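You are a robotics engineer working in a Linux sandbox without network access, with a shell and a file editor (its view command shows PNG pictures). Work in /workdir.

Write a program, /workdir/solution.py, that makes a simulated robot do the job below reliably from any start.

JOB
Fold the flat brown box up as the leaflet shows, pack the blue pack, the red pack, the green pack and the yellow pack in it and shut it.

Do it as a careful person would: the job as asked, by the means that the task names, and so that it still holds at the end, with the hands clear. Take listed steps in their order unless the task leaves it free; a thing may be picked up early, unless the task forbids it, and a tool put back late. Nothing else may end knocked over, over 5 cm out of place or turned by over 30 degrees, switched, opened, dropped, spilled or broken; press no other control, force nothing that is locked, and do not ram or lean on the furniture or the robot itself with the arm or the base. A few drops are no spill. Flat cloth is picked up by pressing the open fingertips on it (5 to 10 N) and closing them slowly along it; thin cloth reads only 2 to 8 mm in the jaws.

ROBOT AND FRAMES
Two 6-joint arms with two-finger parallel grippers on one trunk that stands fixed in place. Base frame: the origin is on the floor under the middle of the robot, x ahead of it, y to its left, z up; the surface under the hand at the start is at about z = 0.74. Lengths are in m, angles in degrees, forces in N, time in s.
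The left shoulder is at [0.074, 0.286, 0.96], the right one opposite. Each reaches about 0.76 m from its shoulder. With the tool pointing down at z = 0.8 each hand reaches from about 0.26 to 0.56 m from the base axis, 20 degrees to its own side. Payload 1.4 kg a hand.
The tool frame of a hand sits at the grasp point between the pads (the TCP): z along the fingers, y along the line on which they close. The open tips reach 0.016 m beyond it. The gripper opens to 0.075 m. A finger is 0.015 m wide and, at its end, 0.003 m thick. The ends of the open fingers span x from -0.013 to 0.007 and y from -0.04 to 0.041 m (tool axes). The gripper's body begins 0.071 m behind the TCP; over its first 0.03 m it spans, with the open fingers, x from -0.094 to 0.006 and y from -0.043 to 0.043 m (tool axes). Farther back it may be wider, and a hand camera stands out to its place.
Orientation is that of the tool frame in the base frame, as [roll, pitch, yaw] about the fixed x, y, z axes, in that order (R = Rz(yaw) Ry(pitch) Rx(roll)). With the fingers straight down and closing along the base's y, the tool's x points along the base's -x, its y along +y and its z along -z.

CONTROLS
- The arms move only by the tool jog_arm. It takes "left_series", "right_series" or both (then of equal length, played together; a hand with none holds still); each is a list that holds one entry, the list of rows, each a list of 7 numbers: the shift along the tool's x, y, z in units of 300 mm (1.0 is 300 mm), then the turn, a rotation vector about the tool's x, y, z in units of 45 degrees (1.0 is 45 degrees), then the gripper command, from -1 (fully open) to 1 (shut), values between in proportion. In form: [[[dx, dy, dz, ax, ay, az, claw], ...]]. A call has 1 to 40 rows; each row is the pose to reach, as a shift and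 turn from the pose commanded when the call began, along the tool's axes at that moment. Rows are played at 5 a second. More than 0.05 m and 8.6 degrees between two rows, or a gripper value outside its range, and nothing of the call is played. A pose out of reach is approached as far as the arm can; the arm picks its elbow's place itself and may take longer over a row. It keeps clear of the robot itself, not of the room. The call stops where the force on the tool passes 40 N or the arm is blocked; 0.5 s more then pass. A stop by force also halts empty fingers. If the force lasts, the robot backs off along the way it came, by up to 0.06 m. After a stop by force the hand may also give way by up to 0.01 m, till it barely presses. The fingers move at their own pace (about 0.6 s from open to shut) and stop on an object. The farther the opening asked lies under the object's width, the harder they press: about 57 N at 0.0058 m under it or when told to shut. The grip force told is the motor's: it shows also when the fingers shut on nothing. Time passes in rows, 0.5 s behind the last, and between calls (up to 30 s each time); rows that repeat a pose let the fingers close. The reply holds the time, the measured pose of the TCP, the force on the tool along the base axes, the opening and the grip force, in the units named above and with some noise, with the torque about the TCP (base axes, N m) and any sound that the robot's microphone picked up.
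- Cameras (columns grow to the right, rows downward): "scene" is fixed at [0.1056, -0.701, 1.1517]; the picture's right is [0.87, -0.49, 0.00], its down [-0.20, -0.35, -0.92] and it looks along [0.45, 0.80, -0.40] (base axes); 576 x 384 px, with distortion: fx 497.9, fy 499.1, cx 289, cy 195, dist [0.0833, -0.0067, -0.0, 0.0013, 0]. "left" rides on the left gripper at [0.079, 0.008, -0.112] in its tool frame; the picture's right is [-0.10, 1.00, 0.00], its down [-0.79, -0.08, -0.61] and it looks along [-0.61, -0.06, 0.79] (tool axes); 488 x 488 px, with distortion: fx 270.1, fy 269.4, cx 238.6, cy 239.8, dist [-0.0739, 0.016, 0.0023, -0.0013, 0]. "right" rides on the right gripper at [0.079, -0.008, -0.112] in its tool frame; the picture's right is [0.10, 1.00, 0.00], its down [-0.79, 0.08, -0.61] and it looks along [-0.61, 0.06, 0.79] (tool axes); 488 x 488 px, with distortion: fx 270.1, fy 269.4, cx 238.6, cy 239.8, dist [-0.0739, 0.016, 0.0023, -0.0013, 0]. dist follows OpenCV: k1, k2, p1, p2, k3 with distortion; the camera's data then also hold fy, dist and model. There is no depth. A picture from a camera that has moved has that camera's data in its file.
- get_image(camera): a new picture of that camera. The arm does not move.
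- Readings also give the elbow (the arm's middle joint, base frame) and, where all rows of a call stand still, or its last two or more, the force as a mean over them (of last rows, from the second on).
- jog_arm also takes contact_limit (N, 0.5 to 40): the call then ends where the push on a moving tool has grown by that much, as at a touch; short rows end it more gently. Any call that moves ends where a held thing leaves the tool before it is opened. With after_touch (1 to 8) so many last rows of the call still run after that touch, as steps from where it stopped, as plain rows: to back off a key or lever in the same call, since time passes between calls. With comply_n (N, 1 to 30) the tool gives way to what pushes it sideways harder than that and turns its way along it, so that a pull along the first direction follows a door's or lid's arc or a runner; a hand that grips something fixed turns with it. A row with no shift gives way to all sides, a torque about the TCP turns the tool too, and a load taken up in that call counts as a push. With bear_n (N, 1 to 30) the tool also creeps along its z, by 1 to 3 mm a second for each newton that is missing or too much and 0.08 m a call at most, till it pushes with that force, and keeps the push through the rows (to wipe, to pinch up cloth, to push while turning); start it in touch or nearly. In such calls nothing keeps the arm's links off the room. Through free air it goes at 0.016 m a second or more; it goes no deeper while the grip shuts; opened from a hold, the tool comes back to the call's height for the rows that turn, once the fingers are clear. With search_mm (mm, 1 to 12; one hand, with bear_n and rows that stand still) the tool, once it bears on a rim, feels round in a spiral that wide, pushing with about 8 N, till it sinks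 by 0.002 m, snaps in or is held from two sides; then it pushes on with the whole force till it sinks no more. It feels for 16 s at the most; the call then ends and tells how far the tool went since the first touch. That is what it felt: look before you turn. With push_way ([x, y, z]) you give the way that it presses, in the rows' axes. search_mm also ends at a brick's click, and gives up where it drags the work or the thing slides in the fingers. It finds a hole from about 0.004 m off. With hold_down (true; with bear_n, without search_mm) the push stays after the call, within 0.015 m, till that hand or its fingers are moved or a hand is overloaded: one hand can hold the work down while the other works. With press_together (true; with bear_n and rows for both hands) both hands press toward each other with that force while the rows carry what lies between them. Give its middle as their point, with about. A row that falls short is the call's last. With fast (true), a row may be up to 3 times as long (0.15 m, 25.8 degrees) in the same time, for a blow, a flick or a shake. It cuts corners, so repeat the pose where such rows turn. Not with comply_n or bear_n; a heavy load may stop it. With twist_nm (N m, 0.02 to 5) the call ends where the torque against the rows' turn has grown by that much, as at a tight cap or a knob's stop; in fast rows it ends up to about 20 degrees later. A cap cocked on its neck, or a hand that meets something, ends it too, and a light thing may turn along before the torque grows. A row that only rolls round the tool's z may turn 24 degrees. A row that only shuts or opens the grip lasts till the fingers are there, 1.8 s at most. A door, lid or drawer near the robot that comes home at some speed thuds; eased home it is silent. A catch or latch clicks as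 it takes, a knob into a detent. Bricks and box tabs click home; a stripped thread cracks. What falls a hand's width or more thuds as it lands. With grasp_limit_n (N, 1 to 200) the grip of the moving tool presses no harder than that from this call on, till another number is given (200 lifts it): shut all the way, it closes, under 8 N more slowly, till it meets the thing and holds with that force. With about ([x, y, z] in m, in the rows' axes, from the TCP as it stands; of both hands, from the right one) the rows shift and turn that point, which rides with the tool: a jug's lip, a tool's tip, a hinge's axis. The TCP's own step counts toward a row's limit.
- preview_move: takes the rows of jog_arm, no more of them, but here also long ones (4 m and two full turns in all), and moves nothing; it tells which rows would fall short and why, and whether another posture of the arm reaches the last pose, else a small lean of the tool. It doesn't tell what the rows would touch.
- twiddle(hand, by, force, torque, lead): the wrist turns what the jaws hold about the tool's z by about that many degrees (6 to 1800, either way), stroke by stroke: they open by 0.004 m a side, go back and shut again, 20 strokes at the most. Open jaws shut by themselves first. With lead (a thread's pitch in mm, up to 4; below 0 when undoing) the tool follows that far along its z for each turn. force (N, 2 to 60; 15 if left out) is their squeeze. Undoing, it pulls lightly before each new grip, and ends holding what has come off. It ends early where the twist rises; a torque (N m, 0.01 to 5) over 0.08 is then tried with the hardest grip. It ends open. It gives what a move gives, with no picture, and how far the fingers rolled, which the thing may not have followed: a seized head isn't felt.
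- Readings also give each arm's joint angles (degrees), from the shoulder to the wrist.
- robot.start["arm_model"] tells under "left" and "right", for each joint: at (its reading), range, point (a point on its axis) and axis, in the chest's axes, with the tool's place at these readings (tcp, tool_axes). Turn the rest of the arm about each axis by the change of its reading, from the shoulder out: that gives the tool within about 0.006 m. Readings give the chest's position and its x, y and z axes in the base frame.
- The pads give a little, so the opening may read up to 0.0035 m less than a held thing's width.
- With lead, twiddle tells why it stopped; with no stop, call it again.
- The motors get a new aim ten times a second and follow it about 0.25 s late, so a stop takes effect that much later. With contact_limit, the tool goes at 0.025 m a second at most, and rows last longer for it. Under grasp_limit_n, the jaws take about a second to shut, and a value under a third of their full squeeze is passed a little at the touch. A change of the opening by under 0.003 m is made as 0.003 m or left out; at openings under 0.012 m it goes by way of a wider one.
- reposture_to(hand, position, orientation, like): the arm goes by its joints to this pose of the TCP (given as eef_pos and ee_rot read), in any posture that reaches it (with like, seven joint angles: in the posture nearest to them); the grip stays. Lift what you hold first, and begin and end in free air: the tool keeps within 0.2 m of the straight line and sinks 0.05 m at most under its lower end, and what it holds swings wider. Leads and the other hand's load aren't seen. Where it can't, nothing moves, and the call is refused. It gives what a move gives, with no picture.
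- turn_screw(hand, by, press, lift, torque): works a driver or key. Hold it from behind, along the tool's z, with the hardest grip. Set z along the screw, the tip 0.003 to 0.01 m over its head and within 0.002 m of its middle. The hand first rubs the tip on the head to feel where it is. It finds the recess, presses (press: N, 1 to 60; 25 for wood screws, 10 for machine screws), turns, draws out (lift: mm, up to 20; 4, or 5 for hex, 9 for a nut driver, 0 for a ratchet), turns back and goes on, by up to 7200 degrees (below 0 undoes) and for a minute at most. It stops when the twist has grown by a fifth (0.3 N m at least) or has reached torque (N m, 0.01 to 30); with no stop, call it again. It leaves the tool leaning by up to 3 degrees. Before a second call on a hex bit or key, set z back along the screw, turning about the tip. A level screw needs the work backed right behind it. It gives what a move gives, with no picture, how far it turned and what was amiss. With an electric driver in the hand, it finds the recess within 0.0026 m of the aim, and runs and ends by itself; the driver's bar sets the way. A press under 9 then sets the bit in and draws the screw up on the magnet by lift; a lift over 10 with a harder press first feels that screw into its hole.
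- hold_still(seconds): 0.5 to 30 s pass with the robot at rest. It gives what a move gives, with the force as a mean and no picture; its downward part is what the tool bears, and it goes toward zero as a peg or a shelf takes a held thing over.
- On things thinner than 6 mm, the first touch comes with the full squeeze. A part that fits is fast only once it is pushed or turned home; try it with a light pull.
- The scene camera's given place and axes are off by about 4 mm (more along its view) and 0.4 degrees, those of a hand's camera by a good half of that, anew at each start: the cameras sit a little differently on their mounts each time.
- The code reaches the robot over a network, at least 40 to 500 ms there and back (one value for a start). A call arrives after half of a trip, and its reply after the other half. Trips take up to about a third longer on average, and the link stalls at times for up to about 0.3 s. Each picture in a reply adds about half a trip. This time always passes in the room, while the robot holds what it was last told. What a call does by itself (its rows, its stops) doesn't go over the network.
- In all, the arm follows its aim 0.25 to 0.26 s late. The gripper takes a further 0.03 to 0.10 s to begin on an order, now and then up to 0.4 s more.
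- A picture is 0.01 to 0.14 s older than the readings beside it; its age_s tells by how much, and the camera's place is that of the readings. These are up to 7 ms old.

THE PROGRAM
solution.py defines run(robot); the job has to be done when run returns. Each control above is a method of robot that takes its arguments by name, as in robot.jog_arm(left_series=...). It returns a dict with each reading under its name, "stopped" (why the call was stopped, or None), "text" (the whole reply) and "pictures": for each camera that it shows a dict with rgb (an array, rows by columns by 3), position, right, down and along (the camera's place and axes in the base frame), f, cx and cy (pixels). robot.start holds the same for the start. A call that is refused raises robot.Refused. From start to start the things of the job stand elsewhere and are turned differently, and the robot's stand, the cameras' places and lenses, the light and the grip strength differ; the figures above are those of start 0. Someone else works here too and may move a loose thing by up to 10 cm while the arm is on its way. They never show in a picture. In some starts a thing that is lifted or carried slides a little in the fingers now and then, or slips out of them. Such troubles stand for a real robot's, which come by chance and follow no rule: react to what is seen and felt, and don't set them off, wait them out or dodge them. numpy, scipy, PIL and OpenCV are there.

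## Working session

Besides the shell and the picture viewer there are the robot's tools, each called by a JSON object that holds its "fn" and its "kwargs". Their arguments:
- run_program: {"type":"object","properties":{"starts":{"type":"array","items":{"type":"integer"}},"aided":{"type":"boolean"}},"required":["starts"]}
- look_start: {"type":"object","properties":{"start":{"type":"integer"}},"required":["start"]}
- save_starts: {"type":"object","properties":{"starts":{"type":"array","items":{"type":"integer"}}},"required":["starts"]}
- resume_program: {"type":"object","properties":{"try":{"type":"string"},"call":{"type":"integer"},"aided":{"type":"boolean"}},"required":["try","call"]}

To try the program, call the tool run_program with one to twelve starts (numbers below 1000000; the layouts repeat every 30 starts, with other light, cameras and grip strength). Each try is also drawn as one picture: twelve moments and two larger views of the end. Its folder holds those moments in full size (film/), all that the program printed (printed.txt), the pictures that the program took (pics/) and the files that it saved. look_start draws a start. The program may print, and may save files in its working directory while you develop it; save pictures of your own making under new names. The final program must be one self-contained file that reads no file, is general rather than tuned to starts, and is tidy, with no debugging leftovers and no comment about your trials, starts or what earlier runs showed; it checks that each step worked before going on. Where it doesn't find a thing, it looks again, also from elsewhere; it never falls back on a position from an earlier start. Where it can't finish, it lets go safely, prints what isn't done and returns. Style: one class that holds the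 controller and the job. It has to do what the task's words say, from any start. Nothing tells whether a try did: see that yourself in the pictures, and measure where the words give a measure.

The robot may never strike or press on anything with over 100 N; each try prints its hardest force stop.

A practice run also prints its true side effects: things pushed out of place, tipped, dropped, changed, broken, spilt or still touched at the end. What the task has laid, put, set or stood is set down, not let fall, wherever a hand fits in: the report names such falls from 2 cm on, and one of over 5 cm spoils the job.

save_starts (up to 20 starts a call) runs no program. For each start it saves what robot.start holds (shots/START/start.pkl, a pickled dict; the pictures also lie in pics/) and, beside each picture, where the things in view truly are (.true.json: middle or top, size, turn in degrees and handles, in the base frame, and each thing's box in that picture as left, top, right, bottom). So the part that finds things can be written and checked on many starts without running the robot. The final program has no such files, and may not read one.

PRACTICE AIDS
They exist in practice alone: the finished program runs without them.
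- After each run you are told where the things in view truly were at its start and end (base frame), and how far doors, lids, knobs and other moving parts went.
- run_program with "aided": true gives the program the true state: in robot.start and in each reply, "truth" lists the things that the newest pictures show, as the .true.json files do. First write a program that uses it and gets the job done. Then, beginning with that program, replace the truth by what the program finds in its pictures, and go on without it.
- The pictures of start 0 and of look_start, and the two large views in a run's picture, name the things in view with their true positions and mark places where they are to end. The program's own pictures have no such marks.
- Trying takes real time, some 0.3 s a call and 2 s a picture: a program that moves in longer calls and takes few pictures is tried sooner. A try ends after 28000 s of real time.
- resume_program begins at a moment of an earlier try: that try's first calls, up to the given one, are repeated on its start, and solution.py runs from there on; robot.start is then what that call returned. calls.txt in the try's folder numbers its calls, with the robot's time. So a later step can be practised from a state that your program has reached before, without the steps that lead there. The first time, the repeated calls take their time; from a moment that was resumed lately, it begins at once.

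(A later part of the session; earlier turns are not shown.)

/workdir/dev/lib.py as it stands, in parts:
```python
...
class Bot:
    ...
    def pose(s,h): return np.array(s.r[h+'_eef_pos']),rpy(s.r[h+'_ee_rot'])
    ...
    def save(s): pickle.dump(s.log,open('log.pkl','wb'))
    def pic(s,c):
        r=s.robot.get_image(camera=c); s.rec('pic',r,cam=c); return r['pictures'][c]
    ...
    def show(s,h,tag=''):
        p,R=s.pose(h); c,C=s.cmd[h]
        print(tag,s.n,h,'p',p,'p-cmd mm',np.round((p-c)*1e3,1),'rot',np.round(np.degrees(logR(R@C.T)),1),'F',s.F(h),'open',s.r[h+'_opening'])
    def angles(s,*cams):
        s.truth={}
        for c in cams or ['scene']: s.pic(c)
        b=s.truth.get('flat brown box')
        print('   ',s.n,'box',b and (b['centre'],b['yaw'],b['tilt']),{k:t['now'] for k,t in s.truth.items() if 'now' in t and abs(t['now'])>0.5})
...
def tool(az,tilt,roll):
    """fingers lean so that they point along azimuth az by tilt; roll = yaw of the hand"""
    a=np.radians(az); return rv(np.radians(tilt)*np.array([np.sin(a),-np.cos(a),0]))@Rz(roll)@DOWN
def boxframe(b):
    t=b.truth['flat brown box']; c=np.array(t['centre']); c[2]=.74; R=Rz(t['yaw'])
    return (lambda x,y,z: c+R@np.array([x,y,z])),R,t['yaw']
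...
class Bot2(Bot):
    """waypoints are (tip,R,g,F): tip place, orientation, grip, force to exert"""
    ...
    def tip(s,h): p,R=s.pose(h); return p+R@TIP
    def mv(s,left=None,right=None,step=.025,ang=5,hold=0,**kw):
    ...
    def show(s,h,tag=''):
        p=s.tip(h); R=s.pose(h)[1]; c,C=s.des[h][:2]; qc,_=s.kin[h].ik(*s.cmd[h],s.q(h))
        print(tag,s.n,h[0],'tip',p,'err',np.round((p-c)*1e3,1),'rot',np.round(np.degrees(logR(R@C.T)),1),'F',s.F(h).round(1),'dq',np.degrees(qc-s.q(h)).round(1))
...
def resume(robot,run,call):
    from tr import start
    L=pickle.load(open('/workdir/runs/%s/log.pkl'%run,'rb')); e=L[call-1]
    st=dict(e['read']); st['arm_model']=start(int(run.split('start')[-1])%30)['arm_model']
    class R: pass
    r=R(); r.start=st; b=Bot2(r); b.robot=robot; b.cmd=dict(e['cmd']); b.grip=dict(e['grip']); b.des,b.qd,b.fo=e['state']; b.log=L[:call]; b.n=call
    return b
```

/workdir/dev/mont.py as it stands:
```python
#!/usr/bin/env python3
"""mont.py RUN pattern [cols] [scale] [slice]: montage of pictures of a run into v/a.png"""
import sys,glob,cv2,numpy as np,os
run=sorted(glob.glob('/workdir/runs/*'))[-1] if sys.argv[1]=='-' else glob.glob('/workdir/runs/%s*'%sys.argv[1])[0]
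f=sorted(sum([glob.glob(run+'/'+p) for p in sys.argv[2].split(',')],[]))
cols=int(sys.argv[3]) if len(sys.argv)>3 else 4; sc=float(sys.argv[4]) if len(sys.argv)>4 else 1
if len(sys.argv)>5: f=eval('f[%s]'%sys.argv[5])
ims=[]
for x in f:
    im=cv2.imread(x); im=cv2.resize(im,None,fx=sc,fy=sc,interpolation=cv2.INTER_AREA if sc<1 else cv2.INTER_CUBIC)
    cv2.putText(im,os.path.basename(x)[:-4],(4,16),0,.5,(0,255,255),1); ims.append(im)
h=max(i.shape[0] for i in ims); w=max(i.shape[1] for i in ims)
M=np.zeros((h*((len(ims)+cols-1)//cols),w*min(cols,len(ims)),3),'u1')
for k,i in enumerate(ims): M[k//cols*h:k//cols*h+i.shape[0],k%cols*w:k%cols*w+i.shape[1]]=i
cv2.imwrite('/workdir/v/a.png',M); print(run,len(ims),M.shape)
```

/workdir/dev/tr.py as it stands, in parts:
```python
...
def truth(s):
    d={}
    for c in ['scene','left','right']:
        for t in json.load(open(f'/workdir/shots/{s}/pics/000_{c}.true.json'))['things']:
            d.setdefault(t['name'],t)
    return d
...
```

View /workdir/v/a.png

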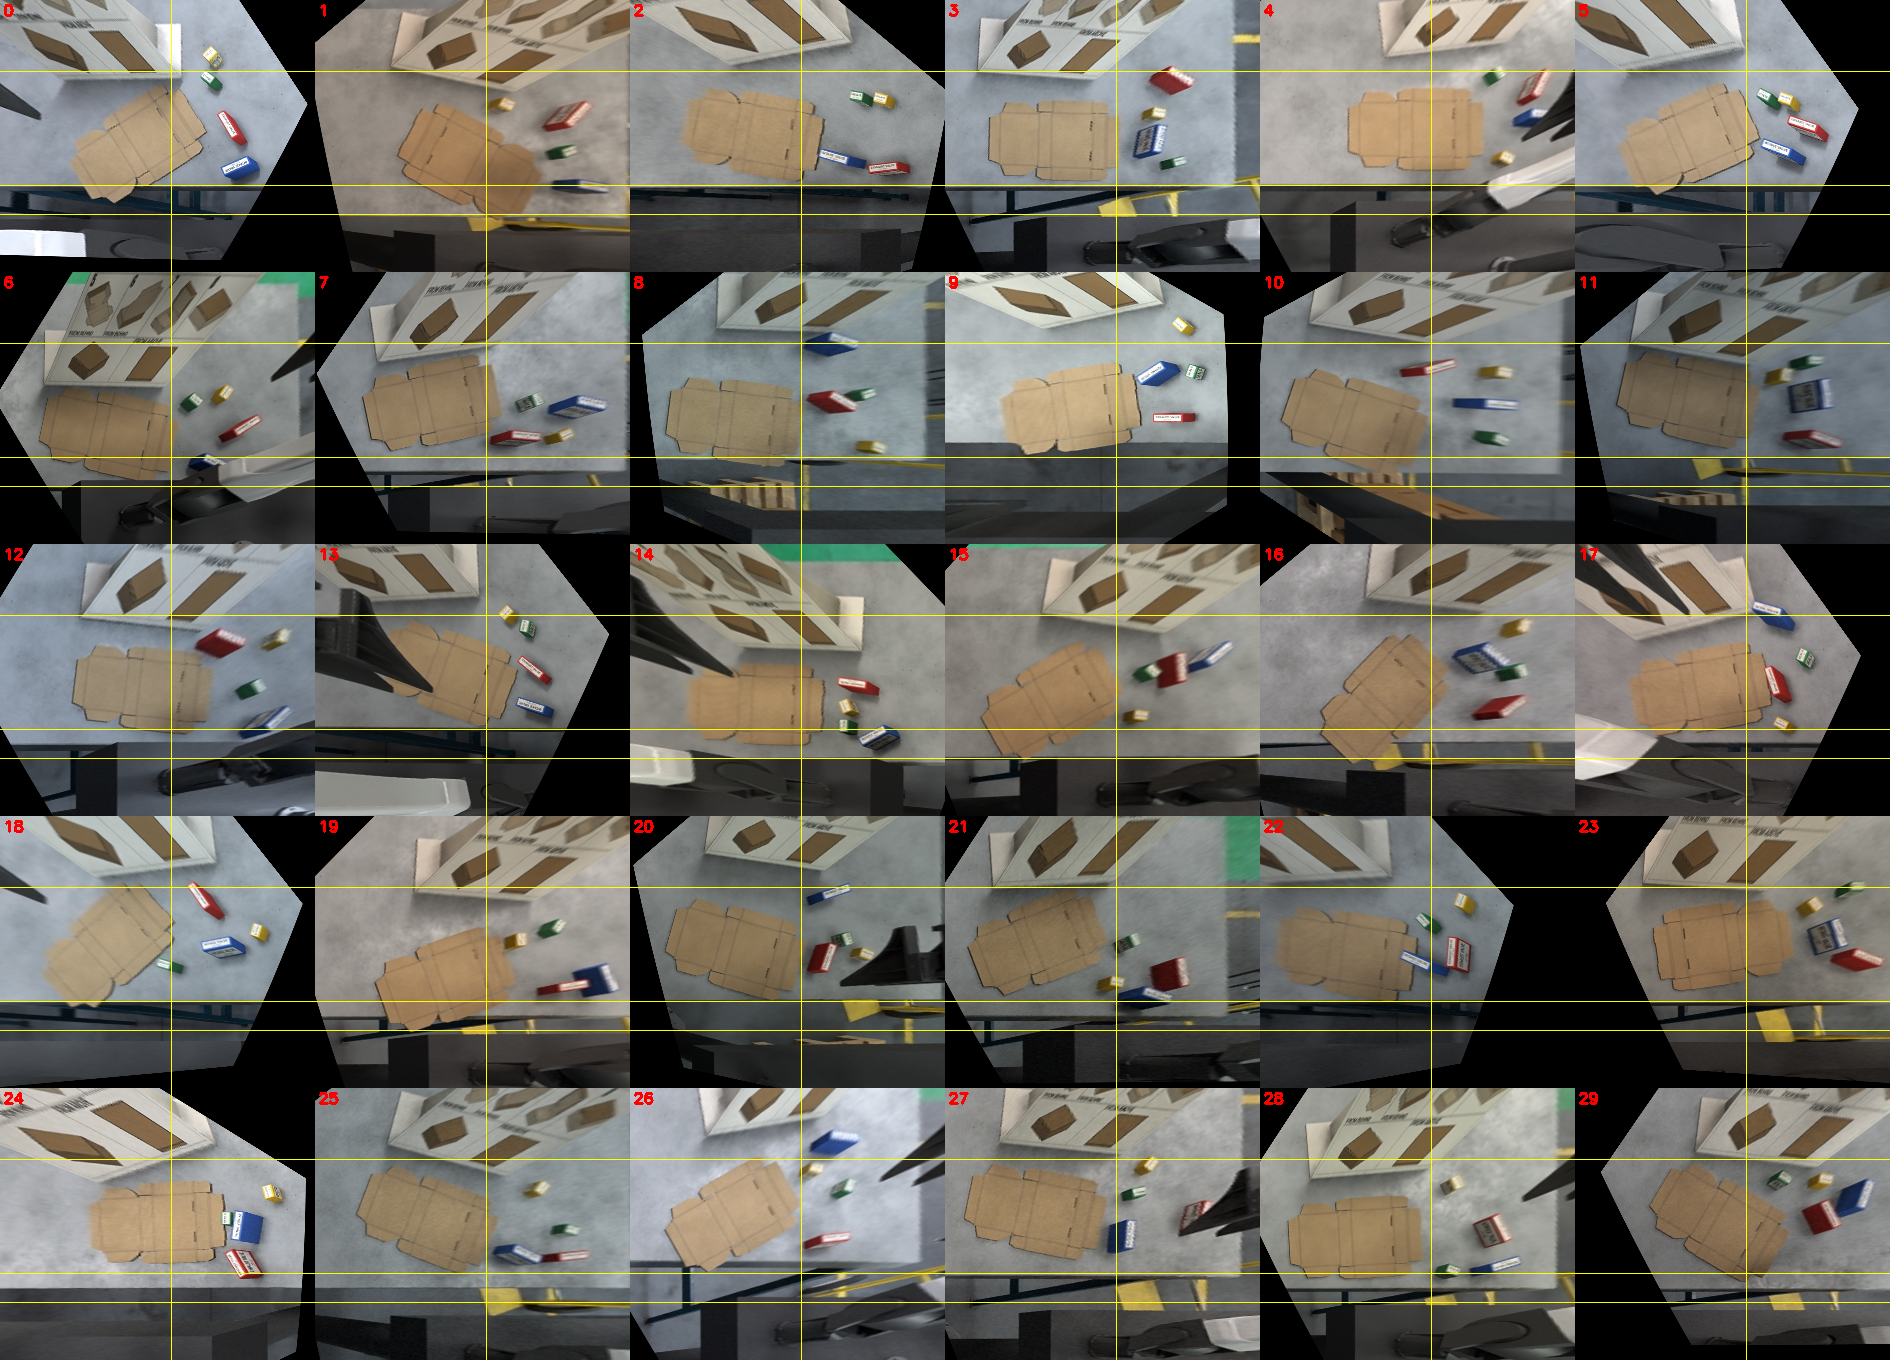

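```bash
cd /workdir; cat > solution.py <<'E'
import sys; sys.path.insert(0,'/workdir/dev')
from lib import *
def run(robot):
    sys.stdout=open('out.txt','w',buffering=1)
    b=Bot2(robot); b.angles()
    B,RB,yaw=boxframe(b)
    O=lambda t: tool(yaw,t,yaw-90)
    y=.03; uc=.0965+.0135
    b.mv(left=(B(uc,y,.05),O(0),-1),right=([.3,-.3,.95],))
    zs=[]
    for t in (7,-7):
        b.mv(left=[(B(uc,y,.015),O(t)),(B(uc,y,.002),O(t),-1,[0,0,-3])],hold=2,step=.008); b.show('left'); b.pic('left')
        zs.append((b.tip('left')[2],np.degrees(np.arcsin(b.pose('left')[1][:,2]@RB[:,0]))))
        b.mv(left=(B(uc,y,.015),None,-1,[0,0,0]))
    print(zs)
    k=.039*np.pi/180
    t0=(zs[0][1]+zs[1][1])/2-(zs[0][0]-zs[1][0])/(2*k); z0=zs[0][0]-k*(zs[0][1]-t0)-.74
    print('level',t0,z0)
    b.mv(left=[(B(uc,y,.015),O(t0)),(B(uc,y,z0),O(t0),-1,[0,0,-12])],hold=2,step=.008); b.show('left'); b.angles('left')
    def W(s,w=.07,F=12,g=1): return (B(uc-.0375+w/2*np.cos(np.radians(s)),y,z0+w/2*np.sin(np.radians(s))),O(t0+s),g,[0,0,-F])
    b.mv(left=W(0),hold=8,grasp_limit_n=10); b.show('left'); print(b.r['left_opening'],b.r['left_finger_force']); b.angles('left')
    for s in (3,6,10,15,20,26):
        b.mv(left=W(s,w=b.r['left_opening']),hold=2); b.show('left',s); print(b.r['left_opening'],b.r['left_finger_force']); b.angles('left')
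    b.mv(left=W(10,g=-1,F=5),hold=3); b.mv(left=(B(uc,y,.08),None,-1,[0,0,0])); b.angles('left')
    b.save()
E
```

```text
(no output)
```

{"fn": "run_program", "kwargs": {"starts": [14], "aided": true}}

```text
start 14: the program crashed; ended at 8 s after 5 calls; force stops 0; side effects: none; picture: runs/017_start14/film.png
truly, at the start (base frame, m): flat brown box middle [0.405, 0.094, 0.741], turned -2.0 degrees; blue pack middle [0.277, -0.298, 0.755], turned -61.0 degrees; flat brown box inside top [0.405, 0.095, 0.743], turned -2.0 degrees; red pack middle [0.456, -0.223, 0.754], turned 81.0 degrees; green pack middle [0.317, -0.181, 0.75], turned 179.0 degrees; yellow pack middle [0.385, -0.183, 0.749], turned 22.0 degrees; flat brown box left side middle [0.285, 0.097, 0.741], turned to 0.0 degrees (shut 90.0, open 0.0); flat brown box left front ear middle [0.282, -0.002, 0.741], turned to -0.0 degrees (shut 90.0, open 0.0); flat brown box left back ear middle [0.289, 0.194, 0.741], turned to 0.0 degrees (shut 90.0, open 0.0); flat brown box front wall middle [0.402, -0.003, 0.741], turned to -0.0 degrees (shut 90.0, open 0.0); flat brown box wall top middle [0.401, -0.029, 0.741], turned to -0.0 degrees (shut 90.0, open 0.0); flat brown box inner wall middle [0.4, -0.054, 0.741], turned to 0.0 degrees (shut 90.0, open 0.0); flat brown box back wall middle [0.408, 0.19, 0.741], turned to -0.0 degrees (shut 90.0, open 0.0); flat brown box left lid wing middle [0.302, 0.288, 0.741], turned to 0.0 degrees (shut 90.0, open 0.0); flat brown box right side middle [0.524, 0.09, 0.741], turned to 0.0 degrees (shut 90.0, open 0.0); flat brown box right front ear middle [0.52, -0.009, 0.741], turned to -0.0 degrees (shut 90.0, open 0.0)
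truly, at the end (base frame, m): flat brown box middle [0.405, 0.094, 0.742], turned -2.0 degrees; blue pack middle [0.277, -0.298, 0.755], turned -61.0 degrees; flat brown box inside top [0.405, 0.095, 0.743], turned -2.0 degrees; red pack middle [0.456, -0.223, 0.754], turned 81.0 degrees; green pack middle [0.317, -0.181, 0.75], turned 179.0 degrees; yellow pack middle [0.385, -0.183, 0.749], turned 22.0 degrees; flat brown box right side middle [0.524, 0.09, 0.742], turned to 0.0 degrees (shut 90.0, open 0.0); flat brown box right back ear middle [0.527, 0.186, 0.742], turned to 0.0 degrees (shut 90.0, open 0.0); flat brown box back wall middle [0.408, 0.19, 0.742], turned to -0.0 degrees (shut 90.0, open 0.0); flat brown box right front ear middle [0.521, -0.009, 0.742], turned to 0.0 degrees (shut 90.0, open 0.0); flat brown box right lid wing middle [0.52, 0.281, 0.742], turned to 0.0 degrees (shut 90.0, open 0.0); flat brown box front wall middle [0.402, -0.003, 0.741], turned to 0.0 degrees (shut 90.0, open 0.0); flat brown box lid middle [0.411, 0.282, 0.742], turned to 0.0 degrees (shut 90.0, open 0.0); flat brown box wall top middle [0.401, -0.029, 0.742], turned to -0.0 degrees (shut 90.0, open 0.0); flat brown box inner wall middle [0.4, -0.054, 0.742], turned to -0.0 degrees (shut 90.0, open 0.0); leaflet middle [0.695, -0.005, 0.873], turned -92.0 degrees
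truly, parts that move: flat brown box left side turns from 90 (shut) to 0 (open) degrees: 0 at the start, 0 to 0 on the way, 0 at the end; flat brown box left front ear turns from 90 (shut) to 0 (open) degrees: -0 at the start, -0 to -0 on the way, -0 at the end; flat brown box left back ear turns from 90 (shut) to 0 (open) degrees: 0 at the start, 0 to 0 on the way, 0 at the end; flat brown box front wall turns from 90 (shut) to 0 (open) degrees: -0 at the start, -0 to -0 on the way, 0 at the end; flat brown box wall top turns from 90 (shut) to 0 (open) degrees: -0 at the start, -0 to -0 on the way, -0 at the end; flat brown box inner wall turns from 90 (shut) to 0 (open) degrees: 0 at the start, 0 to 0 on the way, -0 at the end; flat brown box back wall turns from 90 (shut) to 0 (open) degrees: -0 at the start, -0 to -0 on the way, -0 at the end; flat brown box left lid wing turns from 90 (shut) to 0 (open) degrees: 0 at the start, 0 to 0 on the way, 0 at the end
Traceback (most recent call last):
  File "solution.py", line 12, in run
    b.mv(left=[(B(uc,y,.015),O(t)),(B(uc,y,.002),O(t),-1,[0,0,-3])],hold=2,step=.008); b.show('left'); b.pic('left')
    ~~~~^^^^^^^^^^^^^^^^^^^^^^^^^^^^^^^^^^^^^^^^^^^^^^^^^^^^^^^^^^^^^^^^^^^^^^^^^^^^^
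  File "/workdir/dev/lib.py", line 139, in mv
    if e>1e-3: s.save(); raise RuntimeError('unreachable %s %s %s'%(h,tip,np.degrees(q).round()))
                         ^^^^^^^^^^^^^^^^^^^^^^^^^^^^^^^^^^^^^^^^^^^^^^^^^^^^^^^^^^^^^^^^^^^^^^^^
RuntimeError: unreachable left [0.516  0.1201 0.755 ] [ 25.  82.  18.  86.  87. -67.]
```

```bash
cd /workdir; ./o; python3 dev/mont.py - 'pics/*left.png' 4 0.8 1:9
```

```text
    1 box ([0.405, 0.094, 0.741], -2.0, 0) {}
 3 l tip [0.5063 0.1258 0.7462] err [-9.7  5.7  4.2] rot [1.5 2.4 0.2] F [-0.1 -0.7  9.8] dq [ 0.3  2.2  2.3 -4.2 -0.4  0.6]
Traceback (most recent call last):
  File "solution.py", line 12, in run
    b.mv(left=[(B(uc,y,.015),O(t)),(B(uc,y,.002),O(t),-1,[0,0,-3])],hold=2,step=.008); b.show('left'); b.pic('left')
    ~~~~^^^^^^^^^^^^^^^^^^^^^^^^^^^^^^^^^^^^^^^^^^^^^^^^^^^^^^^^^^^^^^^^^^^^^^^^^^^^^
  File "/workdir/dev/lib.py", line 139, in mv
    if e>1e-3: s.save(); raise RuntimeError('unreachable %s %s %s'%(h,tip,np.degrees(q).round()))
                         ^^^^^^^^^^^^^^^^^^^^^^^^^^^^^^^^^^^^^^^^^^^^^^^^^^^^^^^^^^^^^^^^^^^^^^^^
RuntimeError: unreachable left [0.516  0.1201 0.755 ] [ 25.  82.  18.  86.  87. -67.]
/workdir/runs/017_start14 1 (390, 390, 3)
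```

View /workdir/v/a.png

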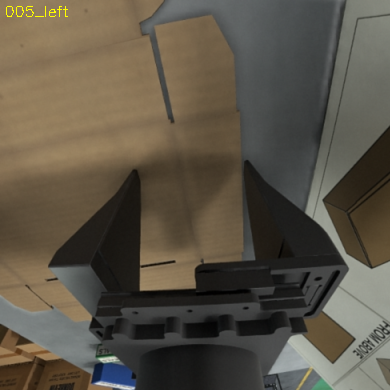

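```bash
cd /workdir; python3 - <<'E'
s=open('solution.py').read()
s=s.replace("B,RB,yaw=boxframe(b)","B0,RB,yaw=boxframe(b); B=lambda x,y,z: B0(-x,y,z); RB=RB@Rz(180)").replace("O=lambda t: tool(yaw,t,yaw-90)","O=lambda t: tool(yaw,-t,yaw-90)").replace("y=.03","y=-.02")
open('solution.py','w').write(s)
E
```

```text
(no output)
```

{"fn": "run_program", "kwargs": {"starts": [14], "aided": true}}

```text
start 14: the program ran to its end; ended at 28 s after 27 calls; force stops 0; side effects: none; picture: runs/018_start14/film.png
truly, at the start (base frame, m): flat brown box middle [0.405, 0.094, 0.741], turned -2.0 degrees; blue pack middle [0.277, -0.298, 0.755], turned -61.0 degrees; flat brown box inside top [0.405, 0.095, 0.743], turned -2.0 degrees; red pack middle [0.456, -0.223, 0.754], turned 81.0 degrees; green pack middle [0.317, -0.181, 0.75], turned 179.0 degrees; yellow pack middle [0.385, -0.183, 0.749], turned 22.0 degrees; flat brown box left side middle [0.285, 0.097, 0.741], turned to 0.0 degrees (shut 90.0, open 0.0); flat brown box left front ear middle [0.282, -0.002, 0.741], turned to -0.0 degrees (shut 90.0, open 0.0); flat brown box left back ear middle [0.289, 0.194, 0.741], turned to 0.0 degrees (shut 90.0, open 0.0); flat brown box front wall middle [0.402, -0.003, 0.741], turned to -0.0 degrees (shut 90.0, open 0.0); flat brown box wall top middle [0.401, -0.029, 0.741], turned to -0.0 degrees (shut 90.0, open 0.0); flat brown box inner wall middle [0.4, -0.054, 0.741], turned to 0.0 degrees (shut 90.0, open 0.0); flat brown box back wall middle [0.408, 0.19, 0.741], turned to -0.0 degrees (shut 90.0, open 0.0); flat brown box left lid wing middle [0.302, 0.288, 0.741], turned to 0.0 degrees (shut 90.0, open 0.0); flat brown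 box right side middle [0.524, 0.09, 0.741], turned to 0.0 degrees (shut 90.0, open 0.0); flat brown box right front ear middle [0.52, -0.009, 0.741], turned to -0.0 degrees (shut 90.0, open 0.0)
truly, at the end (base frame, m): flat brown box middle [0.4, 0.093, 0.742], turned -2.0 degrees; blue pack middle [0.277, -0.298, 0.755], turned -61.0 degrees; flat brown box inside top [0.4, 0.095, 0.743], turned -2.0 degrees; red pack middle [0.456, -0.223, 0.754], turned 81.0 degrees; green pack middle [0.317, -0.181, 0.75], turned 179.0 degrees; yellow pack middle [0.385, -0.183, 0.749], turned 22.0 degrees; flat brown box left side middle [0.281, 0.099, 0.742], turned to 0.0 degrees (shut 90.0, open 0.0); flat brown box left front ear middle [0.277, -0.001, 0.742], turned to 0.0 degrees (shut 90.0, open 0.0); flat brown box front wall middle [0.396, -0.003, 0.742], turned to 0.0 degrees (shut 90.0, open 0.0); flat brown box left back ear middle [0.285, 0.195, 0.742], turned to 0.0 degrees (shut 90.0, open 0.0); flat brown box wall top middle [0.395, -0.029, 0.742], turned to 0.0 degrees (shut 90.0, open 0.0); flat brown box back wall middle [0.404, 0.19, 0.742], turned to -0.0 degrees (shut 90.0, open 0.0); flat brown box inner wall middle [0.394, -0.055, 0.742], turned to 0.0 degrees (shut 90.0, open 0.0); flat brown box left lid wing middle [0.299, 0.289, 0.742], turned to 0.0 degrees (shut 90.0, open 0.0); flat brown box right side middle [0.519, 0.088, 0.742], turned to 0.0 degrees (shut 90.0, open 0.0); flat brown box right front ear middle [0.515, -0.011, 0.742], turned to 0.0 degrees (shut 90.0, open 0.0)
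truly, parts that move: flat brown box left side turns from 90 (shut) to 0 (open) degrees: 0 at the start, 0 to 9.2 on the way, 0 at the end; flat brown box left front ear turns from 90 (shut) to 0 (open) degrees: -0 at the start, -0 to -0 on the way, 0 at the end; flat brown box left back ear turns from 90 (shut) to 0 (open) degrees: 0 at the start, 0 to 0 on the way, 0 at the end; flat brown box front wall turns from 90 (shut) to 0 (open) degrees: -0 at the start, -0 to -0 on the way, 0 at the end; flat brown box wall top turns from 90 (shut) to 0 (open) degrees: -0 at the start, -0 to -0 on the way, 0 at the end; flat brown box inner wall turns from 90 (shut) to 0 (open) degrees: 0 at the start, 0 to 0 on the way, 0 at the end; flat brown box back wall turns from 90 (shut) to 0 (open) degrees: -0 at the start, -0 to -0 on the way, -0 at the end; flat brown box left lid wing turns from 90 (shut) to 0 (open) degrees: 0 at the start, 0 to 0 on the way, 0 at the end
```

```bash
cd /workdir; ./o; python3 dev/mont.py - 'pics/*left.png' 4 0.8 1:9
```

```text
    1 box ([0.405, 0.094, 0.741], -2.0, 0) {}
 3 l tip [0.2922 0.0798 0.7492] err [-2.2  2.   7.2] rot [0.6 0.2 0. ] F [-1.6 -0.2 10.3] dq [-0.5  2.8  1.3 -3.2 -1.3 -0.9]
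 6 l tip [0.2866 0.0844 0.7452] err [-7.7  6.5  3.2] rot [1.3 1.5 0. ] F [-0.4  0.7 10. ] dq [ 0.2  2.4  0.9 -3.1  0.3  0.6]
[(np.float64(0.7492270351514253), np.float64(7.199999999999993)), (np.float64(0.7451771537354912), np.float64(-5.499999999999996))]
level -2.12488605976269 0.00287978655089427
 9 l tip [0.2912 0.0769 0.7425] err [-3.2 -1.  -0.4] rot [-0.4  0.6  0.1] F [-3.1 -0.5 15.9] dq [-0.3  3.8  2.  -2.5 -2.4 -0.8]
    10 box ([0.405, 0.094, 0.741], -2.0, 0) {}
 11 l tip [0.2933 0.077  0.7427] err [-3.6 -0.8 -0.2] rot [-0.1  0.4 -0. ] F [-3.9  0.5 13.5] dq [-0.5  3.8  0.2 -1.4 -2.7 -0.9]
0.0701 8.3
    12 box ([0.404, 0.094, 0.741], -2.0, 0) {}
3 13 l tip [0.2938 0.0767 0.7444] err [-3.1 -1.1 -0.3] rot [ 0.2 -0.1 -0. ] F [-3.8  0.2 13.3] dq [-0.9  3.7  0.1 -1.5 -2.9 -1.3]
0.0699 7.4
    14 box ([0.404, 0.094, 0.741], -2.0, 0) {'left side': 4.4}
6 15 l tip [0.2938 0.0766 0.7464] err [-3.3 -1.2 -0.1] rot [ 0.5 -0.1 -0. ] F [-4.4  0.4 13.3] dq [-1.   3.7  0.2 -2.4 -2.6 -1.5]
0.0697 5.8
    16 box ([0.404, 0.094, 0.741], -2.0, 0) {'left side': 9.2}
10 17 l tip [0.3008 0.0753 0.7477] err [ 3.2 -2.4 -1.2] rot [-0.1 -0.9 -0.1] F [-2.7  0.7 12.5] dq [-0.4  3.4  0.5 -2.4 -2.3 -1.1]
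0.0521 0.0
    18 box ([0.403, 0.093, 0.741], -2.0, 0) {}
15 19 l tip [0.3141 0.0727 0.7461] err [ 7.4 -4.7 -3.5] rot [-0.8 -1.6 -0.3] F [-1.4  0.7 11.6] dq [-0.3  3.4  0.4 -2.5 -1.7 -1.1]
0.0146 0.1
    20 box ([0.399, 0.092, 0.741], -2.0, 0) {}
20 21 l tip [0.3211 0.072  0.7447] err [-3.9 -4.8 -0.6] rot [-1.   0.7  0.6] F [-2.6  0.  12.7] dq [-0.5  3.9 -0.1 -5.   0.6 -2.1]
0.0 2.6
    22 box ([0.398, 0.092, 0.741], -3.0, 0) {}
26 23 l tip [0.3219 0.0723 0.7448] err [-10.   -4.2   1.9] rot [-0.   2.1  1. ] F [-3.2  0.  13. ] dq [-0.8  3.5  0.5 -8.3  1.6 -2.8]
0.0 2.2
    24 box ([0.398, 0.092, 0.741], -3.0, 0) {}
    27 box ([0.4, 0.093, 0.742], -2.0, 0) {}
/workdir/runs/018_start14 8 (780, 1560, 3)
```

View /workdir/v/a.png

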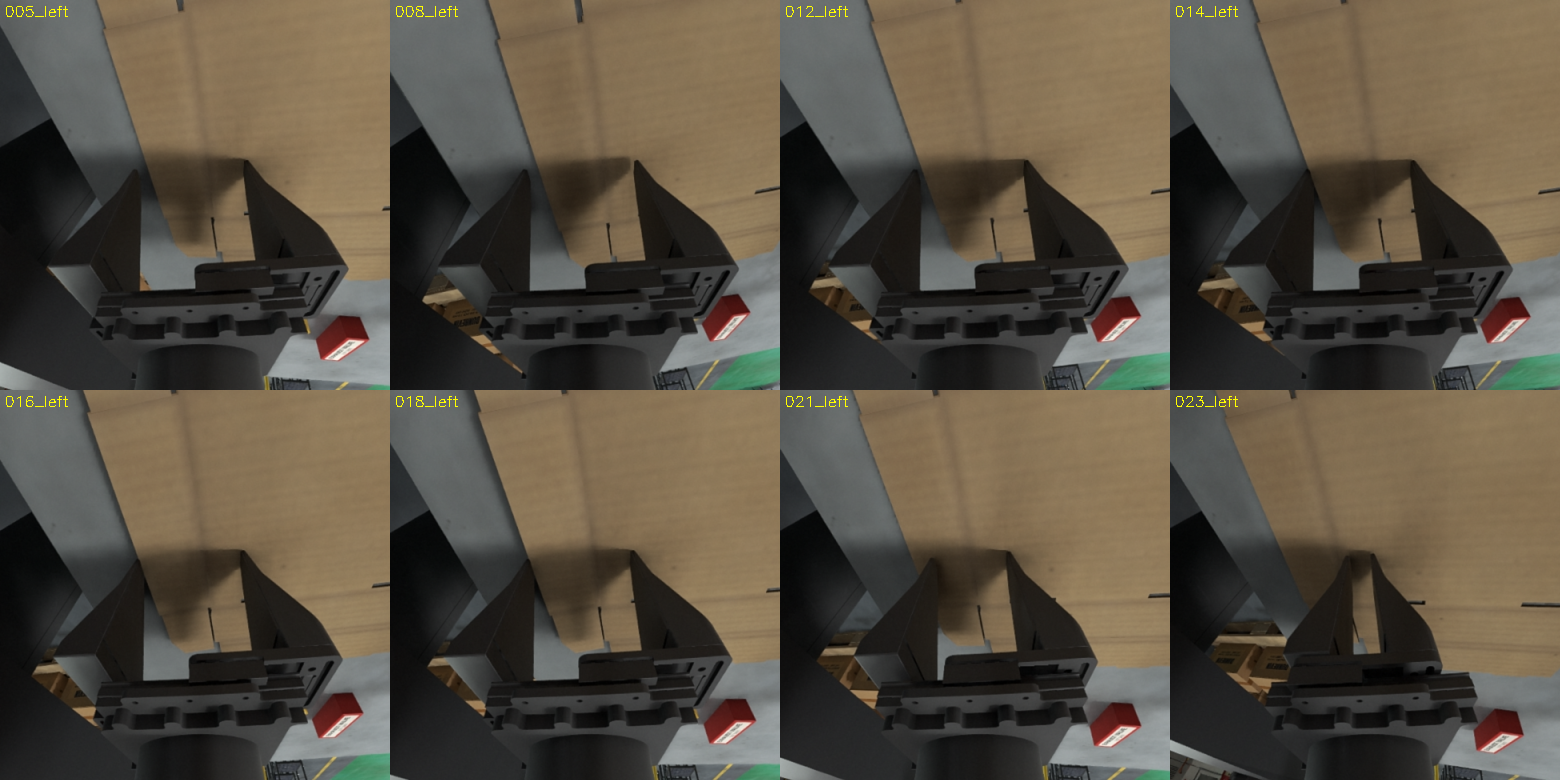

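```bash
cd /workdir; cat > solution.py <<'E'
import sys; sys.path.insert(0,'/workdir/dev')
from lib import *
def run(robot):
    sys.stdout=open('out.txt','w',buffering=1)
    b=resume(robot,'018_start14',9); b.angles('left')
    B0,RB,yaw=boxframe(b); B=lambda x,y,z: B0(-x,y,z)
    O=lambda t: tool(yaw,-t,yaw-90)
    y=-.02; uc=.0965+.0135; t0=-2.1; z0=.0029
    def W(s,w=.07,F=22,g=1): return (B(uc-.0375+w/2*np.cos(np.radians(s)),y,z0+w/2*np.sin(np.radians(s))),O(t0+s),g,[0,0,-F])
    b.mv(left=W(0,.075,g=-1))
    b.mv(left=W(0),hold=8,grasp_limit_n=20); b.show('left'); print(b.r['left_opening'],b.r['left_finger_force']); b.angles('left')
    for s in (4,8,12,16,20,25):
        b.mv(left=W(s,w=b.r['left_opening']),hold=1); b.show('left',s); print(b.r['left_opening'],b.r['left_finger_force']); b.angles('left')
        if b.r['left_opening']<.055: break
    b.mv(left=W(10,g=-1,F=5),hold=3); b.mv(left=(B(uc,y,.08),None,-1,[0,0,0])); b.angles('left')
    b.save()
E
```

```text
(no output)
```

{"fn": "resume_program", "kwargs": {"try": "018_start14", "call": 9, "aided": true}}

```text
start 14: the program ran to its end; ended at 27 s after 15 calls; force stops 0; side effects: none; picture: runs/019_start14/film.png
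truly, at the start (base frame, m): flat brown box middle [0.405, 0.094, 0.741], turned -2.0 degrees; blue pack middle [0.277, -0.298, 0.755], turned -61.0 degrees; flat brown box inside top [0.405, 0.095, 0.743], turned -2.0 degrees; red pack middle [0.456, -0.223, 0.754], turned 81.0 degrees; green pack middle [0.317, -0.181, 0.75], turned 179.0 degrees; yellow pack middle [0.385, -0.183, 0.749], turned 22.0 degrees; flat brown box left side middle [0.285, 0.097, 0.741], turned to 0.0 degrees (shut 90.0, open 0.0); flat brown box left front ear middle [0.282, -0.002, 0.741], turned to -0.0 degrees (shut 90.0, open 0.0); flat brown box left back ear middle [0.289, 0.194, 0.741], turned to 0.0 degrees (shut 90.0, open 0.0); flat brown box front wall middle [0.402, -0.003, 0.741], turned to -0.0 degrees (shut 90.0, open 0.0); flat brown box wall top middle [0.401, -0.029, 0.741], turned to -0.0 degrees (shut 90.0, open 0.0); flat brown box inner wall middle [0.4, -0.054, 0.741], turned to 0.0 degrees (shut 90.0, open 0.0); flat brown box back wall middle [0.408, 0.19, 0.741], turned to -0.0 degrees (shut 90.0, open 0.0); flat brown box left lid wing middle [0.302, 0.288, 0.741], turned to 0.0 degrees (shut 90.0, open 0.0); flat brown box right side middle [0.524, 0.09, 0.741], turned to 0.0 degrees (shut 90.0, open 0.0); flat brown box right front ear middle [0.52, -0.009, 0.741], turned to -0.0 degrees (shut 90.0, open 0.0)
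truly, at the end (base frame, m): flat brown box middle [0.405, 0.094, 0.742], turned -2.0 degrees; blue pack middle [0.277, -0.298, 0.755], turned -61.0 degrees; flat brown box inside top [0.405, 0.095, 0.743], turned -2.0 degrees; red pack middle [0.456, -0.223, 0.754], turned 81.0 degrees; green pack middle [0.317, -0.181, 0.75], turned 179.0 degrees; yellow pack middle [0.385, -0.183, 0.749], turned 22.0 degrees; flat brown box left side middle [0.286, 0.097, 0.744], turned to 5.6 degrees (shut 90.0, open 0.0); flat brown box left front ear middle [0.284, -0.002, 0.744], turned to 0.0 degrees (shut 90.0, open 0.0); flat brown box left back ear middle [0.29, 0.193, 0.744], turned to 0.0 degrees (shut 90.0, open 0.0); flat brown box front wall middle [0.402, -0.003, 0.742], turned to 0.0 degrees (shut 90.0, open 0.0); flat brown box wall top middle [0.402, -0.029, 0.742], turned to -0.0 degrees (shut 90.0, open 0.0); flat brown box back wall middle [0.408, 0.19, 0.741], turned to -0.0 degrees (shut 90.0, open 0.0); flat brown box inner wall middle [0.401, -0.054, 0.742], turned to -0.0 degrees (shut 90.0, open 0.0); flat brown box left lid wing middle [0.302, 0.288, 0.742], turned to 0.0 degrees (shut 90.0, open 0.0); flat brown box right side middle [0.525, 0.09, 0.742], turned to 0.0 degrees (shut 90.0, open 0.0); flat brown box right front ear middle [0.521, -0.009, 0.742], turned to 0.0 degrees (shut 90.0, open 0.0)
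truly, parts that move: flat brown box left side turns from 90 (shut) to 0 (open) degrees: 0 at the start, 0 to 18.8 on the way, 5.6 at the end; flat brown box left front ear turns from 90 (shut) to 0 (open) degrees: -0 at the start, -0 to -0 on the way, 0 at the end; flat brown box left back ear turns from 90 (shut) to 0 (open) degrees: 0 at the start, 0 to 0 on the way, 0 at the end; flat brown box front wall turns from 90 (shut) to 0 (open) degrees: -0 at the start, -0 to -0 on the way, 0 at the end; flat brown box wall top turns from 90 (shut) to 0 (open) degrees: -0 at the start, -0 to -0 on the way, -0 at the end; flat brown box inner wall turns from 90 (shut) to 0 (open) degrees: 0 at the start, 0 to 0 on the way, -0 at the end; flat brown box back wall turns from 90 (shut) to 0 (open) degrees: -0 at the start, -0 to -0 on the way, -0 at the end; flat brown box left lid wing turns from 90 (shut) to 0 (open) degrees: 0 at the start, 0 to 0 on the way, 0 at the end
```

```bash
cd /workdir; ./o
```

```text
    10 box ([0.405, 0.094, 0.741], -2.0, 0) {}
 12 l tip [0.293  0.0769 0.7419] err [-3.8 -0.8 -1. ] rot [0.2 0.6 0.1] F [-4.6  0.5 23.1] dq [-0.7  5.6  1.6 -3.  -4.8 -0.9]
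0.0701 17.9
    13 box ([0.405, 0.094, 0.741], -2.0, 0) {'left side': 0.9}
4 14 l tip [0.2936 0.0768 0.744 ] err [-3.3 -1.  -1.3] rot [ 0.9 -0.4 -0. ] F [-5.1  0.5 23.4] dq [-1.3  5.6  1.2 -3.9 -4.9 -1.8]
0.0699 16.5
    15 box ([0.405, 0.094, 0.741], -2.0, 0) {'left side': 5.9}
8 16 l tip [0.2942 0.0768 0.7469] err [-3.  -1.  -0.9] rot [ 1.1 -0.2 -0.1] F [-6.   0.2 23.4] dq [-1.2  5.5  1.5 -5.9 -4.  -2.1]
0.0695 19.2
    17 box ([0.405, 0.094, 0.741], -2.0, 0) {'left side': 12.6}
12 18 l tip [0.2951 0.0765 0.7491] err [-2.8 -1.3 -1. ] rot [ 1.  -0.4 -0.2] F [-5.5  0.1 22.9] dq [-1.2  5.7  1.2 -7.2 -3.  -2.5]
0.069 16.7
    19 box ([0.405, 0.094, 0.741], -2.0, 0) {'left side': 18.8}
16 20 l tip [0.3053 0.0753 0.7487] err [ 6.5 -2.4 -3.8] rot [ 0.1 -1.8 -0.3] F [-2.3  0.7 20.9] dq [-0.6  5.4  1.3 -7.3 -2.5 -2.1]
0.0454 0.0
    21 box ([0.405, 0.094, 0.741], -2.0, 0) {'left side': 5.6}
    24 box ([0.405, 0.094, 0.742], -2.0, 0) {'left side': 5.6}
```

```bash
cd /workdir; cat > solution.py <<'E'
import sys; sys.path.insert(0,'/workdir/dev')
from lib import *
def run(robot):
    sys.stdout=open('out.txt','w',buffering=1)
    b=resume(robot,'018_start14',9); b.angles('left')
    def wait(t): robot.hold_still(seconds=t); b.n+=1; b.log.append(None)
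    B0,RB,yaw=boxframe(b); B=lambda x,y,z: B0(-x,y,z)
    O=lambda t: tool(yaw,-t,yaw-90)
    y=-.02; t0=-2.1; z0=.0029; L=.045; uh=.0965
    sin=lambda d: np.sin(np.radians(d)); cos=lambda d: np.cos(np.radians(d))
    def W(I,s,w,F=22,g=None,dz=0): return (B(uh-I+w/2*cos(s),y,z0+dz+w/2*sin(s)),O(t0+s),1-w/.0375 if g is None else g,[0,0,-F])
    def st(tag): b.show('left',tag); print('     w',b.r['left_opening'],b.r['left_finger_force']); b.angles('left'); return b.truth['left side']['now']
    def chord(I,e,s): return I*cos(s)+np.sqrt(max(0,L*L-(e+I*sin(s))**2))
    rest=0
    for stage in range(5):
        I=min(.05,.075-.005-L*cos(rest)); e=L*sin(rest)
        if stage: b.mv(left=[W(I,0,.075,0,dz=.055 if rest>30 else .02),W(I,0,.075,0,dz=.005)])
        b.mv(left=W(I,0,.075))
        b.mv(left=W(I,0,chord(I,e,0),g=1),hold=2,grasp_limit_n=20)
        S=[s for s in np.arange(3,28,3) if e+I*sin(s)<.041] or [10]
        b.mv(left=[W(I,s,chord(I,e,s),g=1) for s in S],hold=1); a=st('stage %d I %.3f'%(stage,I))
        s=S[-1]
        if a-s>50:
            w0=b.r['left_opening']
            for w,s2 in ((w0*.7,s),(.03,s),(.02,s)):
                b.mv(left=W(I,s2,w),hold=2,step=.003); a=st('close %.3f'%w)
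            if I>.047: break
        b.mv(left=W(I,s,.075,5),hold=2); b.mv(left=W(I,s,.075,0,dz=.06)); b.angles('left'); rest=b.truth['left side']['now']
        B0,RB,_=boxframe(b)
    b.save()
E
```

```text
(no output)
```

{"fn": "resume_program", "kwargs": {"try": "018_start14", "call": 9, "aided": true}}

```text
start 14: the program ran to its end; ended at 82 s after 46 calls; force stops 0; side effects: none; picture: runs/020_start14/film.png
truly, at the start (base frame, m): flat brown box middle [0.405, 0.094, 0.741], turned -2.0 degrees; blue pack middle [0.277, -0.298, 0.755], turned -61.0 degrees; flat brown box inside top [0.405, 0.095, 0.743], turned -2.0 degrees; red pack middle [0.456, -0.223, 0.754], turned 81.0 degrees; green pack middle [0.317, -0.181, 0.75], turned 179.0 degrees; yellow pack middle [0.385, -0.183, 0.749], turned 22.0 degrees; flat brown box left side middle [0.285, 0.097, 0.741], turned to 0.0 degrees (shut 90.0, open 0.0); flat brown box left front ear middle [0.282, -0.002, 0.741], turned to -0.0 degrees (shut 90.0, open 0.0); flat brown box left back ear middle [0.289, 0.194, 0.741], turned to 0.0 degrees (shut 90.0, open 0.0); flat brown box front wall middle [0.402, -0.003, 0.741], turned to -0.0 degrees (shut 90.0, open 0.0); flat brown box wall top middle [0.401, -0.029, 0.741], turned to -0.0 degrees (shut 90.0, open 0.0); flat brown box inner wall middle [0.4, -0.054, 0.741], turned to 0.0 degrees (shut 90.0, open 0.0); flat brown box back wall middle [0.408, 0.19, 0.741], turned to -0.0 degrees (shut 90.0, open 0.0); flat brown box left lid wing middle [0.302, 0.288, 0.741], turned to 0.0 degrees (shut 90.0, open 0.0); flat brown box right side middle [0.524, 0.09, 0.741], turned to 0.0 degrees (shut 90.0, open 0.0);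 flat brown box right front ear middle [0.52, -0.009, 0.741], turned to -0.0 degrees (shut 90.0, open 0.0)
truly, at the end (base frame, m): flat brown box middle [0.457, 0.087, 0.742], turned -1.0 degrees; blue pack middle [0.277, -0.298, 0.755], turned -61.0 degrees; flat brown box inside top [0.457, 0.089, 0.743], turned -1.0 degrees; red pack middle [0.456, -0.223, 0.754], turned 81.0 degrees; green pack middle [0.317, -0.181, 0.75], turned 179.0 degrees; yellow pack middle [0.385, -0.183, 0.749], turned 22.0 degrees; flat brown box left side middle [0.351, 0.09, 0.762], turned to 64.8 degrees (shut 90.0, open 0.0); flat brown box left front ear middle [0.349, -0.01, 0.762], turned to -0.1 degrees (shut 90.0, open 0.0); flat brown box left back ear middle [0.353, 0.186, 0.762], turned to 0.0 degrees (shut 90.0, open 0.0); flat brown box front wall middle [0.455, -0.01, 0.742], turned to 0.2 degrees (shut 90.0, open 0.0); flat brown box wall top middle [0.454, -0.035, 0.742], turned to -0.0 degrees (shut 90.0, open 0.0); flat brown box inner wall middle [0.454, -0.061, 0.742], turned to -0.0 degrees (shut 90.0, open 0.0); flat brown box back wall middle [0.459, 0.184, 0.742], turned to 0.0 degrees (shut 90.0, open 0.0); flat brown box right side middle [0.576, 0.085, 0.742], turned to 0.0 degrees (shut 90.0, open 0.0); flat brown box left lid wing middle [0.352, 0.281, 0.742], turned to 0.1 degrees (shut 90.0, open 0.0); flat brown box right front ear middle [0.574, -0.015, 0.742], turned to 0.0 degrees (shut 90.0, open 0.0)
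truly, parts that move: flat brown box left side turns from 90 (shut) to 0 (open) degrees: 0 at the start, 0 to 119.9 on the way, 64.8 at the end; flat brown box left front ear turns from 90 (shut) to 0 (open) degrees: -0 at the start, -0.1 to -0 on the way, -0.1 at the end; flat brown box left back ear turns from 90 (shut) to 0 (open) degrees: 0 at the start, 0 to 0 on the way, 0 at the end; flat brown box front wall turns from 90 (shut) to 0 (open) degrees: -0 at the start, -0 to 0.6 on the way, 0.2 at the end; flat brown box wall top turns from 90 (shut) to 0 (open) degrees: -0 at the start, -0 to -0 on the way, -0 at the end; flat brown box inner wall turns from 90 (shut) to 0 (open) degrees: 0 at the start, 0 to 0 on the way, -0 at the end; flat brown box back wall turns from 90 (shut) to 0 (open) degrees: -0 at the start, -0 to 0.1 on the way, 0 at the end; flat brown box left lid wing turns from 90 (shut) to 0 (open) degrees: 0 at the start, 0 to 0.1 on the way, 0.1 at the end
```

```bash
cd /workdir; ./o
```

```text
    10 box ([0.405, 0.094, 0.741], -2.0, 0) {}
stage 0 I 0.025 13 l tip [0.3102 0.0744 0.7519] err [ 6.7 -3.1 -5.9] rot [-0.2 -1.7 -0.3] F [-2.2  1.1 21.3] dq [ -0.5   5.4   1.1 -11.8  -0.2  -3.2]
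     w 0.038 0.1
    14 box ([0.404, 0.093, 0.741], -2.0, 0) {'left side': 6.7}
    17 box ([0.404, 0.093, 0.742], -2.0, 0) {'left side': 6.7}
stage 1 I 0.025 21 l tip [0.2982 0.0779 0.7541] err [-5.3  1.4 -3.4] rot [ 1.2  1.1 -0.4] F [-2.3  1.  19. ] dq [ -0.8   4.9   1.  -14.4   0.7  -3.3]
     w 0.0418 20.0
    22 box ([0.418, 0.094, 0.741], 0.0, 0) {'left side': 34.5}
    25 box ([0.419, 0.094, 0.742], 0.0, 0) {'left side': 18.8}
stage 2 I 0.027 29 l tip [0.3137 0.076  0.754 ] err [-9.2  2.  -2.6] rot [1.6 1.7 0. ] F [-3.8  1.6 20. ] dq [ -0.9   5.3   0.8 -14.8   0.7  -3.5]
     w 0.0407 6.3
    30 box ([0.43, 0.095, 0.741], 1.0, 0) {'left side': 49.9, 'front wall': 0.6}
    33 box ([0.433, 0.094, 0.742], 2.0, 0) {'left side': 23.9, 'front wall': 0.6}
stage 3 I 0.029 37 l tip [0.331  0.0737 0.7535] err [-9.2  2.9 -2.6] rot [1.7 1.3 0. ] F [-2.6  0.8 21.3] dq [ -1.    5.8   0.4 -14.5   0.1  -3.9]
     w 0.0405 4.1
    38 box ([0.443, 0.095, 0.741], 3.0, 0) {'left side': 60.9}
    41 box ([0.447, 0.095, 0.742], 4.0, 0) {'left side': 29.3}
stage 4 I 0.031 45 l tip [0.3559 0.0677 0.7462] err [-2.7 -1.1 -9.1] rot [0.6 0.7 1.1] F [-0.2 -0.5 19. ] dq [ -0.5   5.1   1.5 -13.3   0.5  -4.1]
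     w 0.003 21.4
    46 box ([0.454, 0.087, 0.741], -1.0, 0) {'left side': 115.4}
close 0.002 47 l tip [0.3577 0.0689 0.745 ] err [-24.1  -1.5   1.6] rot [1.7 4.5 2.2] F [-4.9 -1.7 21.8] dq [ -1.3   6.7  -0.2 -16.2   3.6  -5.4]
     w 0.0027 19.2
    48 box ([0.454, 0.087, 0.741], -2.0, 0) {'left side': 119.9}
close 0.030 49 l tip [0.3459 0.0684 0.7519] err [-23.6  -1.2   2.2] rot [0.5 5.4 2.3] F [-0.7 -2.  20.9] dq [ -0.    3.9   2.3 -18.1   3.5  -3.1]
     w 0.0287 0.2
    50 box ([0.454, 0.087, 0.741], -2.0, 0) {'left side': 84.5}
close 0.020 51 l tip [0.35   0.0694 0.749 ] err [-23.9  -0.5   1.5] rot [1.2 5.4 2.2] F [-5.3  0.6 21.5] dq [ -0.9   5.8   0.9 -17.1   3.7  -4.7]
     w 0.0188 0.0
    52 box ([0.454, 0.087, 0.741], -2.0, 0) {'left side': 97.6}
    55 box ([0.457, 0.087, 0.742], -1.0, 0) {'left side': 64.8}
```

```bash
cd /workdir; cat > solution.py <<'E'
import sys; sys.path.insert(0,'/workdir/dev')
from lib import *
def run(robot):
    sys.stdout=open('out.txt','w',buffering=1)
    b=resume(robot,'018_start14',8); b.angles('left')
    def wait(t): robot.hold_still(seconds=t); b.n+=1; b.log.append(None)
    B0,RB,yaw=boxframe(b); B=lambda x,y,z: B0(-x,y,z)
    O=lambda t: tool(yaw,-t,yaw-90)
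    y=-.02; t0=-2.1; z0=.0029; L=.045; uh=.0965
    sin=lambda d: np.sin(np.radians(d)); cos=lambda d: np.cos(np.radians(d))
    def W(k,u,z,s,w,Fz=0,g=None,Fu=0):
        return (B(uh+u-k*w/2*cos(s),y,z0+z-k*w/2*sin(s)),O(t0+s),1-w/.0375 if g is None else g,RB@[-Fu,0,-Fz])
    def st(tag):
        nonlocal B0
        b.show('left',tag); print('     w',b.r['left_opening'],b.r['left_finger_force']); b.angles('left'); return b.truth['left side']['now']
    def chord(I,e,s): return I*cos(s)+np.sqrt(max(0,L*L-(e+I*sin(s))**2))
    I=.008
    b.mv(left=[W(-1,-I,.008,0,.06),W(-1,-I,0,0,.06,22)],step=.008)
    b.mv(left=W(-1,-I,0,0,L+I,22,1),hold=5,grasp_limit_n=14); st('bite')
    for s in (10,20,30):
        b.mv(left=W(-1,-I,0,s,chord(I,0,s),22,1),ang=3,hold=1); st(s)
    b.mv(left=W(-1,-I,0,20,.065,5),hold=2); b.mv(left=W(-1,-I,.03,0,.065)); r=st('rest'); B0,_,_=boxframe(b)
    e=L*sin(r); s=-40; u=L*cos(r)-e*np.tan(np.radians(-s))
    b.mv(left=[W(1,.06,.02,s,.035),W(1,.055,0,s,.035)],hold=1,grasp_limit_n=200); b.show('left')
    b.mv(left=W(1,u-.003,0,s,.035),hold=1,step=.006); st('under')
    rr=L-e/cos(s)
    b.mv(left=[W(1,u-.003,0,s,w) for w in (.03,.025,.02,.015,.011)]+[W(0,rr*cos(50),rr*sin(50),s,0,g=1)],hold=3,step=.006); st('grip')
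    B0,_,_=boxframe(b)
    b.mv(left=[W(0,rr*cos(a),rr*sin(a),a-90,0,g=1) for a in range(55,121,5)],hold=2); st('120')
    b.save()
E
```

```text
(no output)
```

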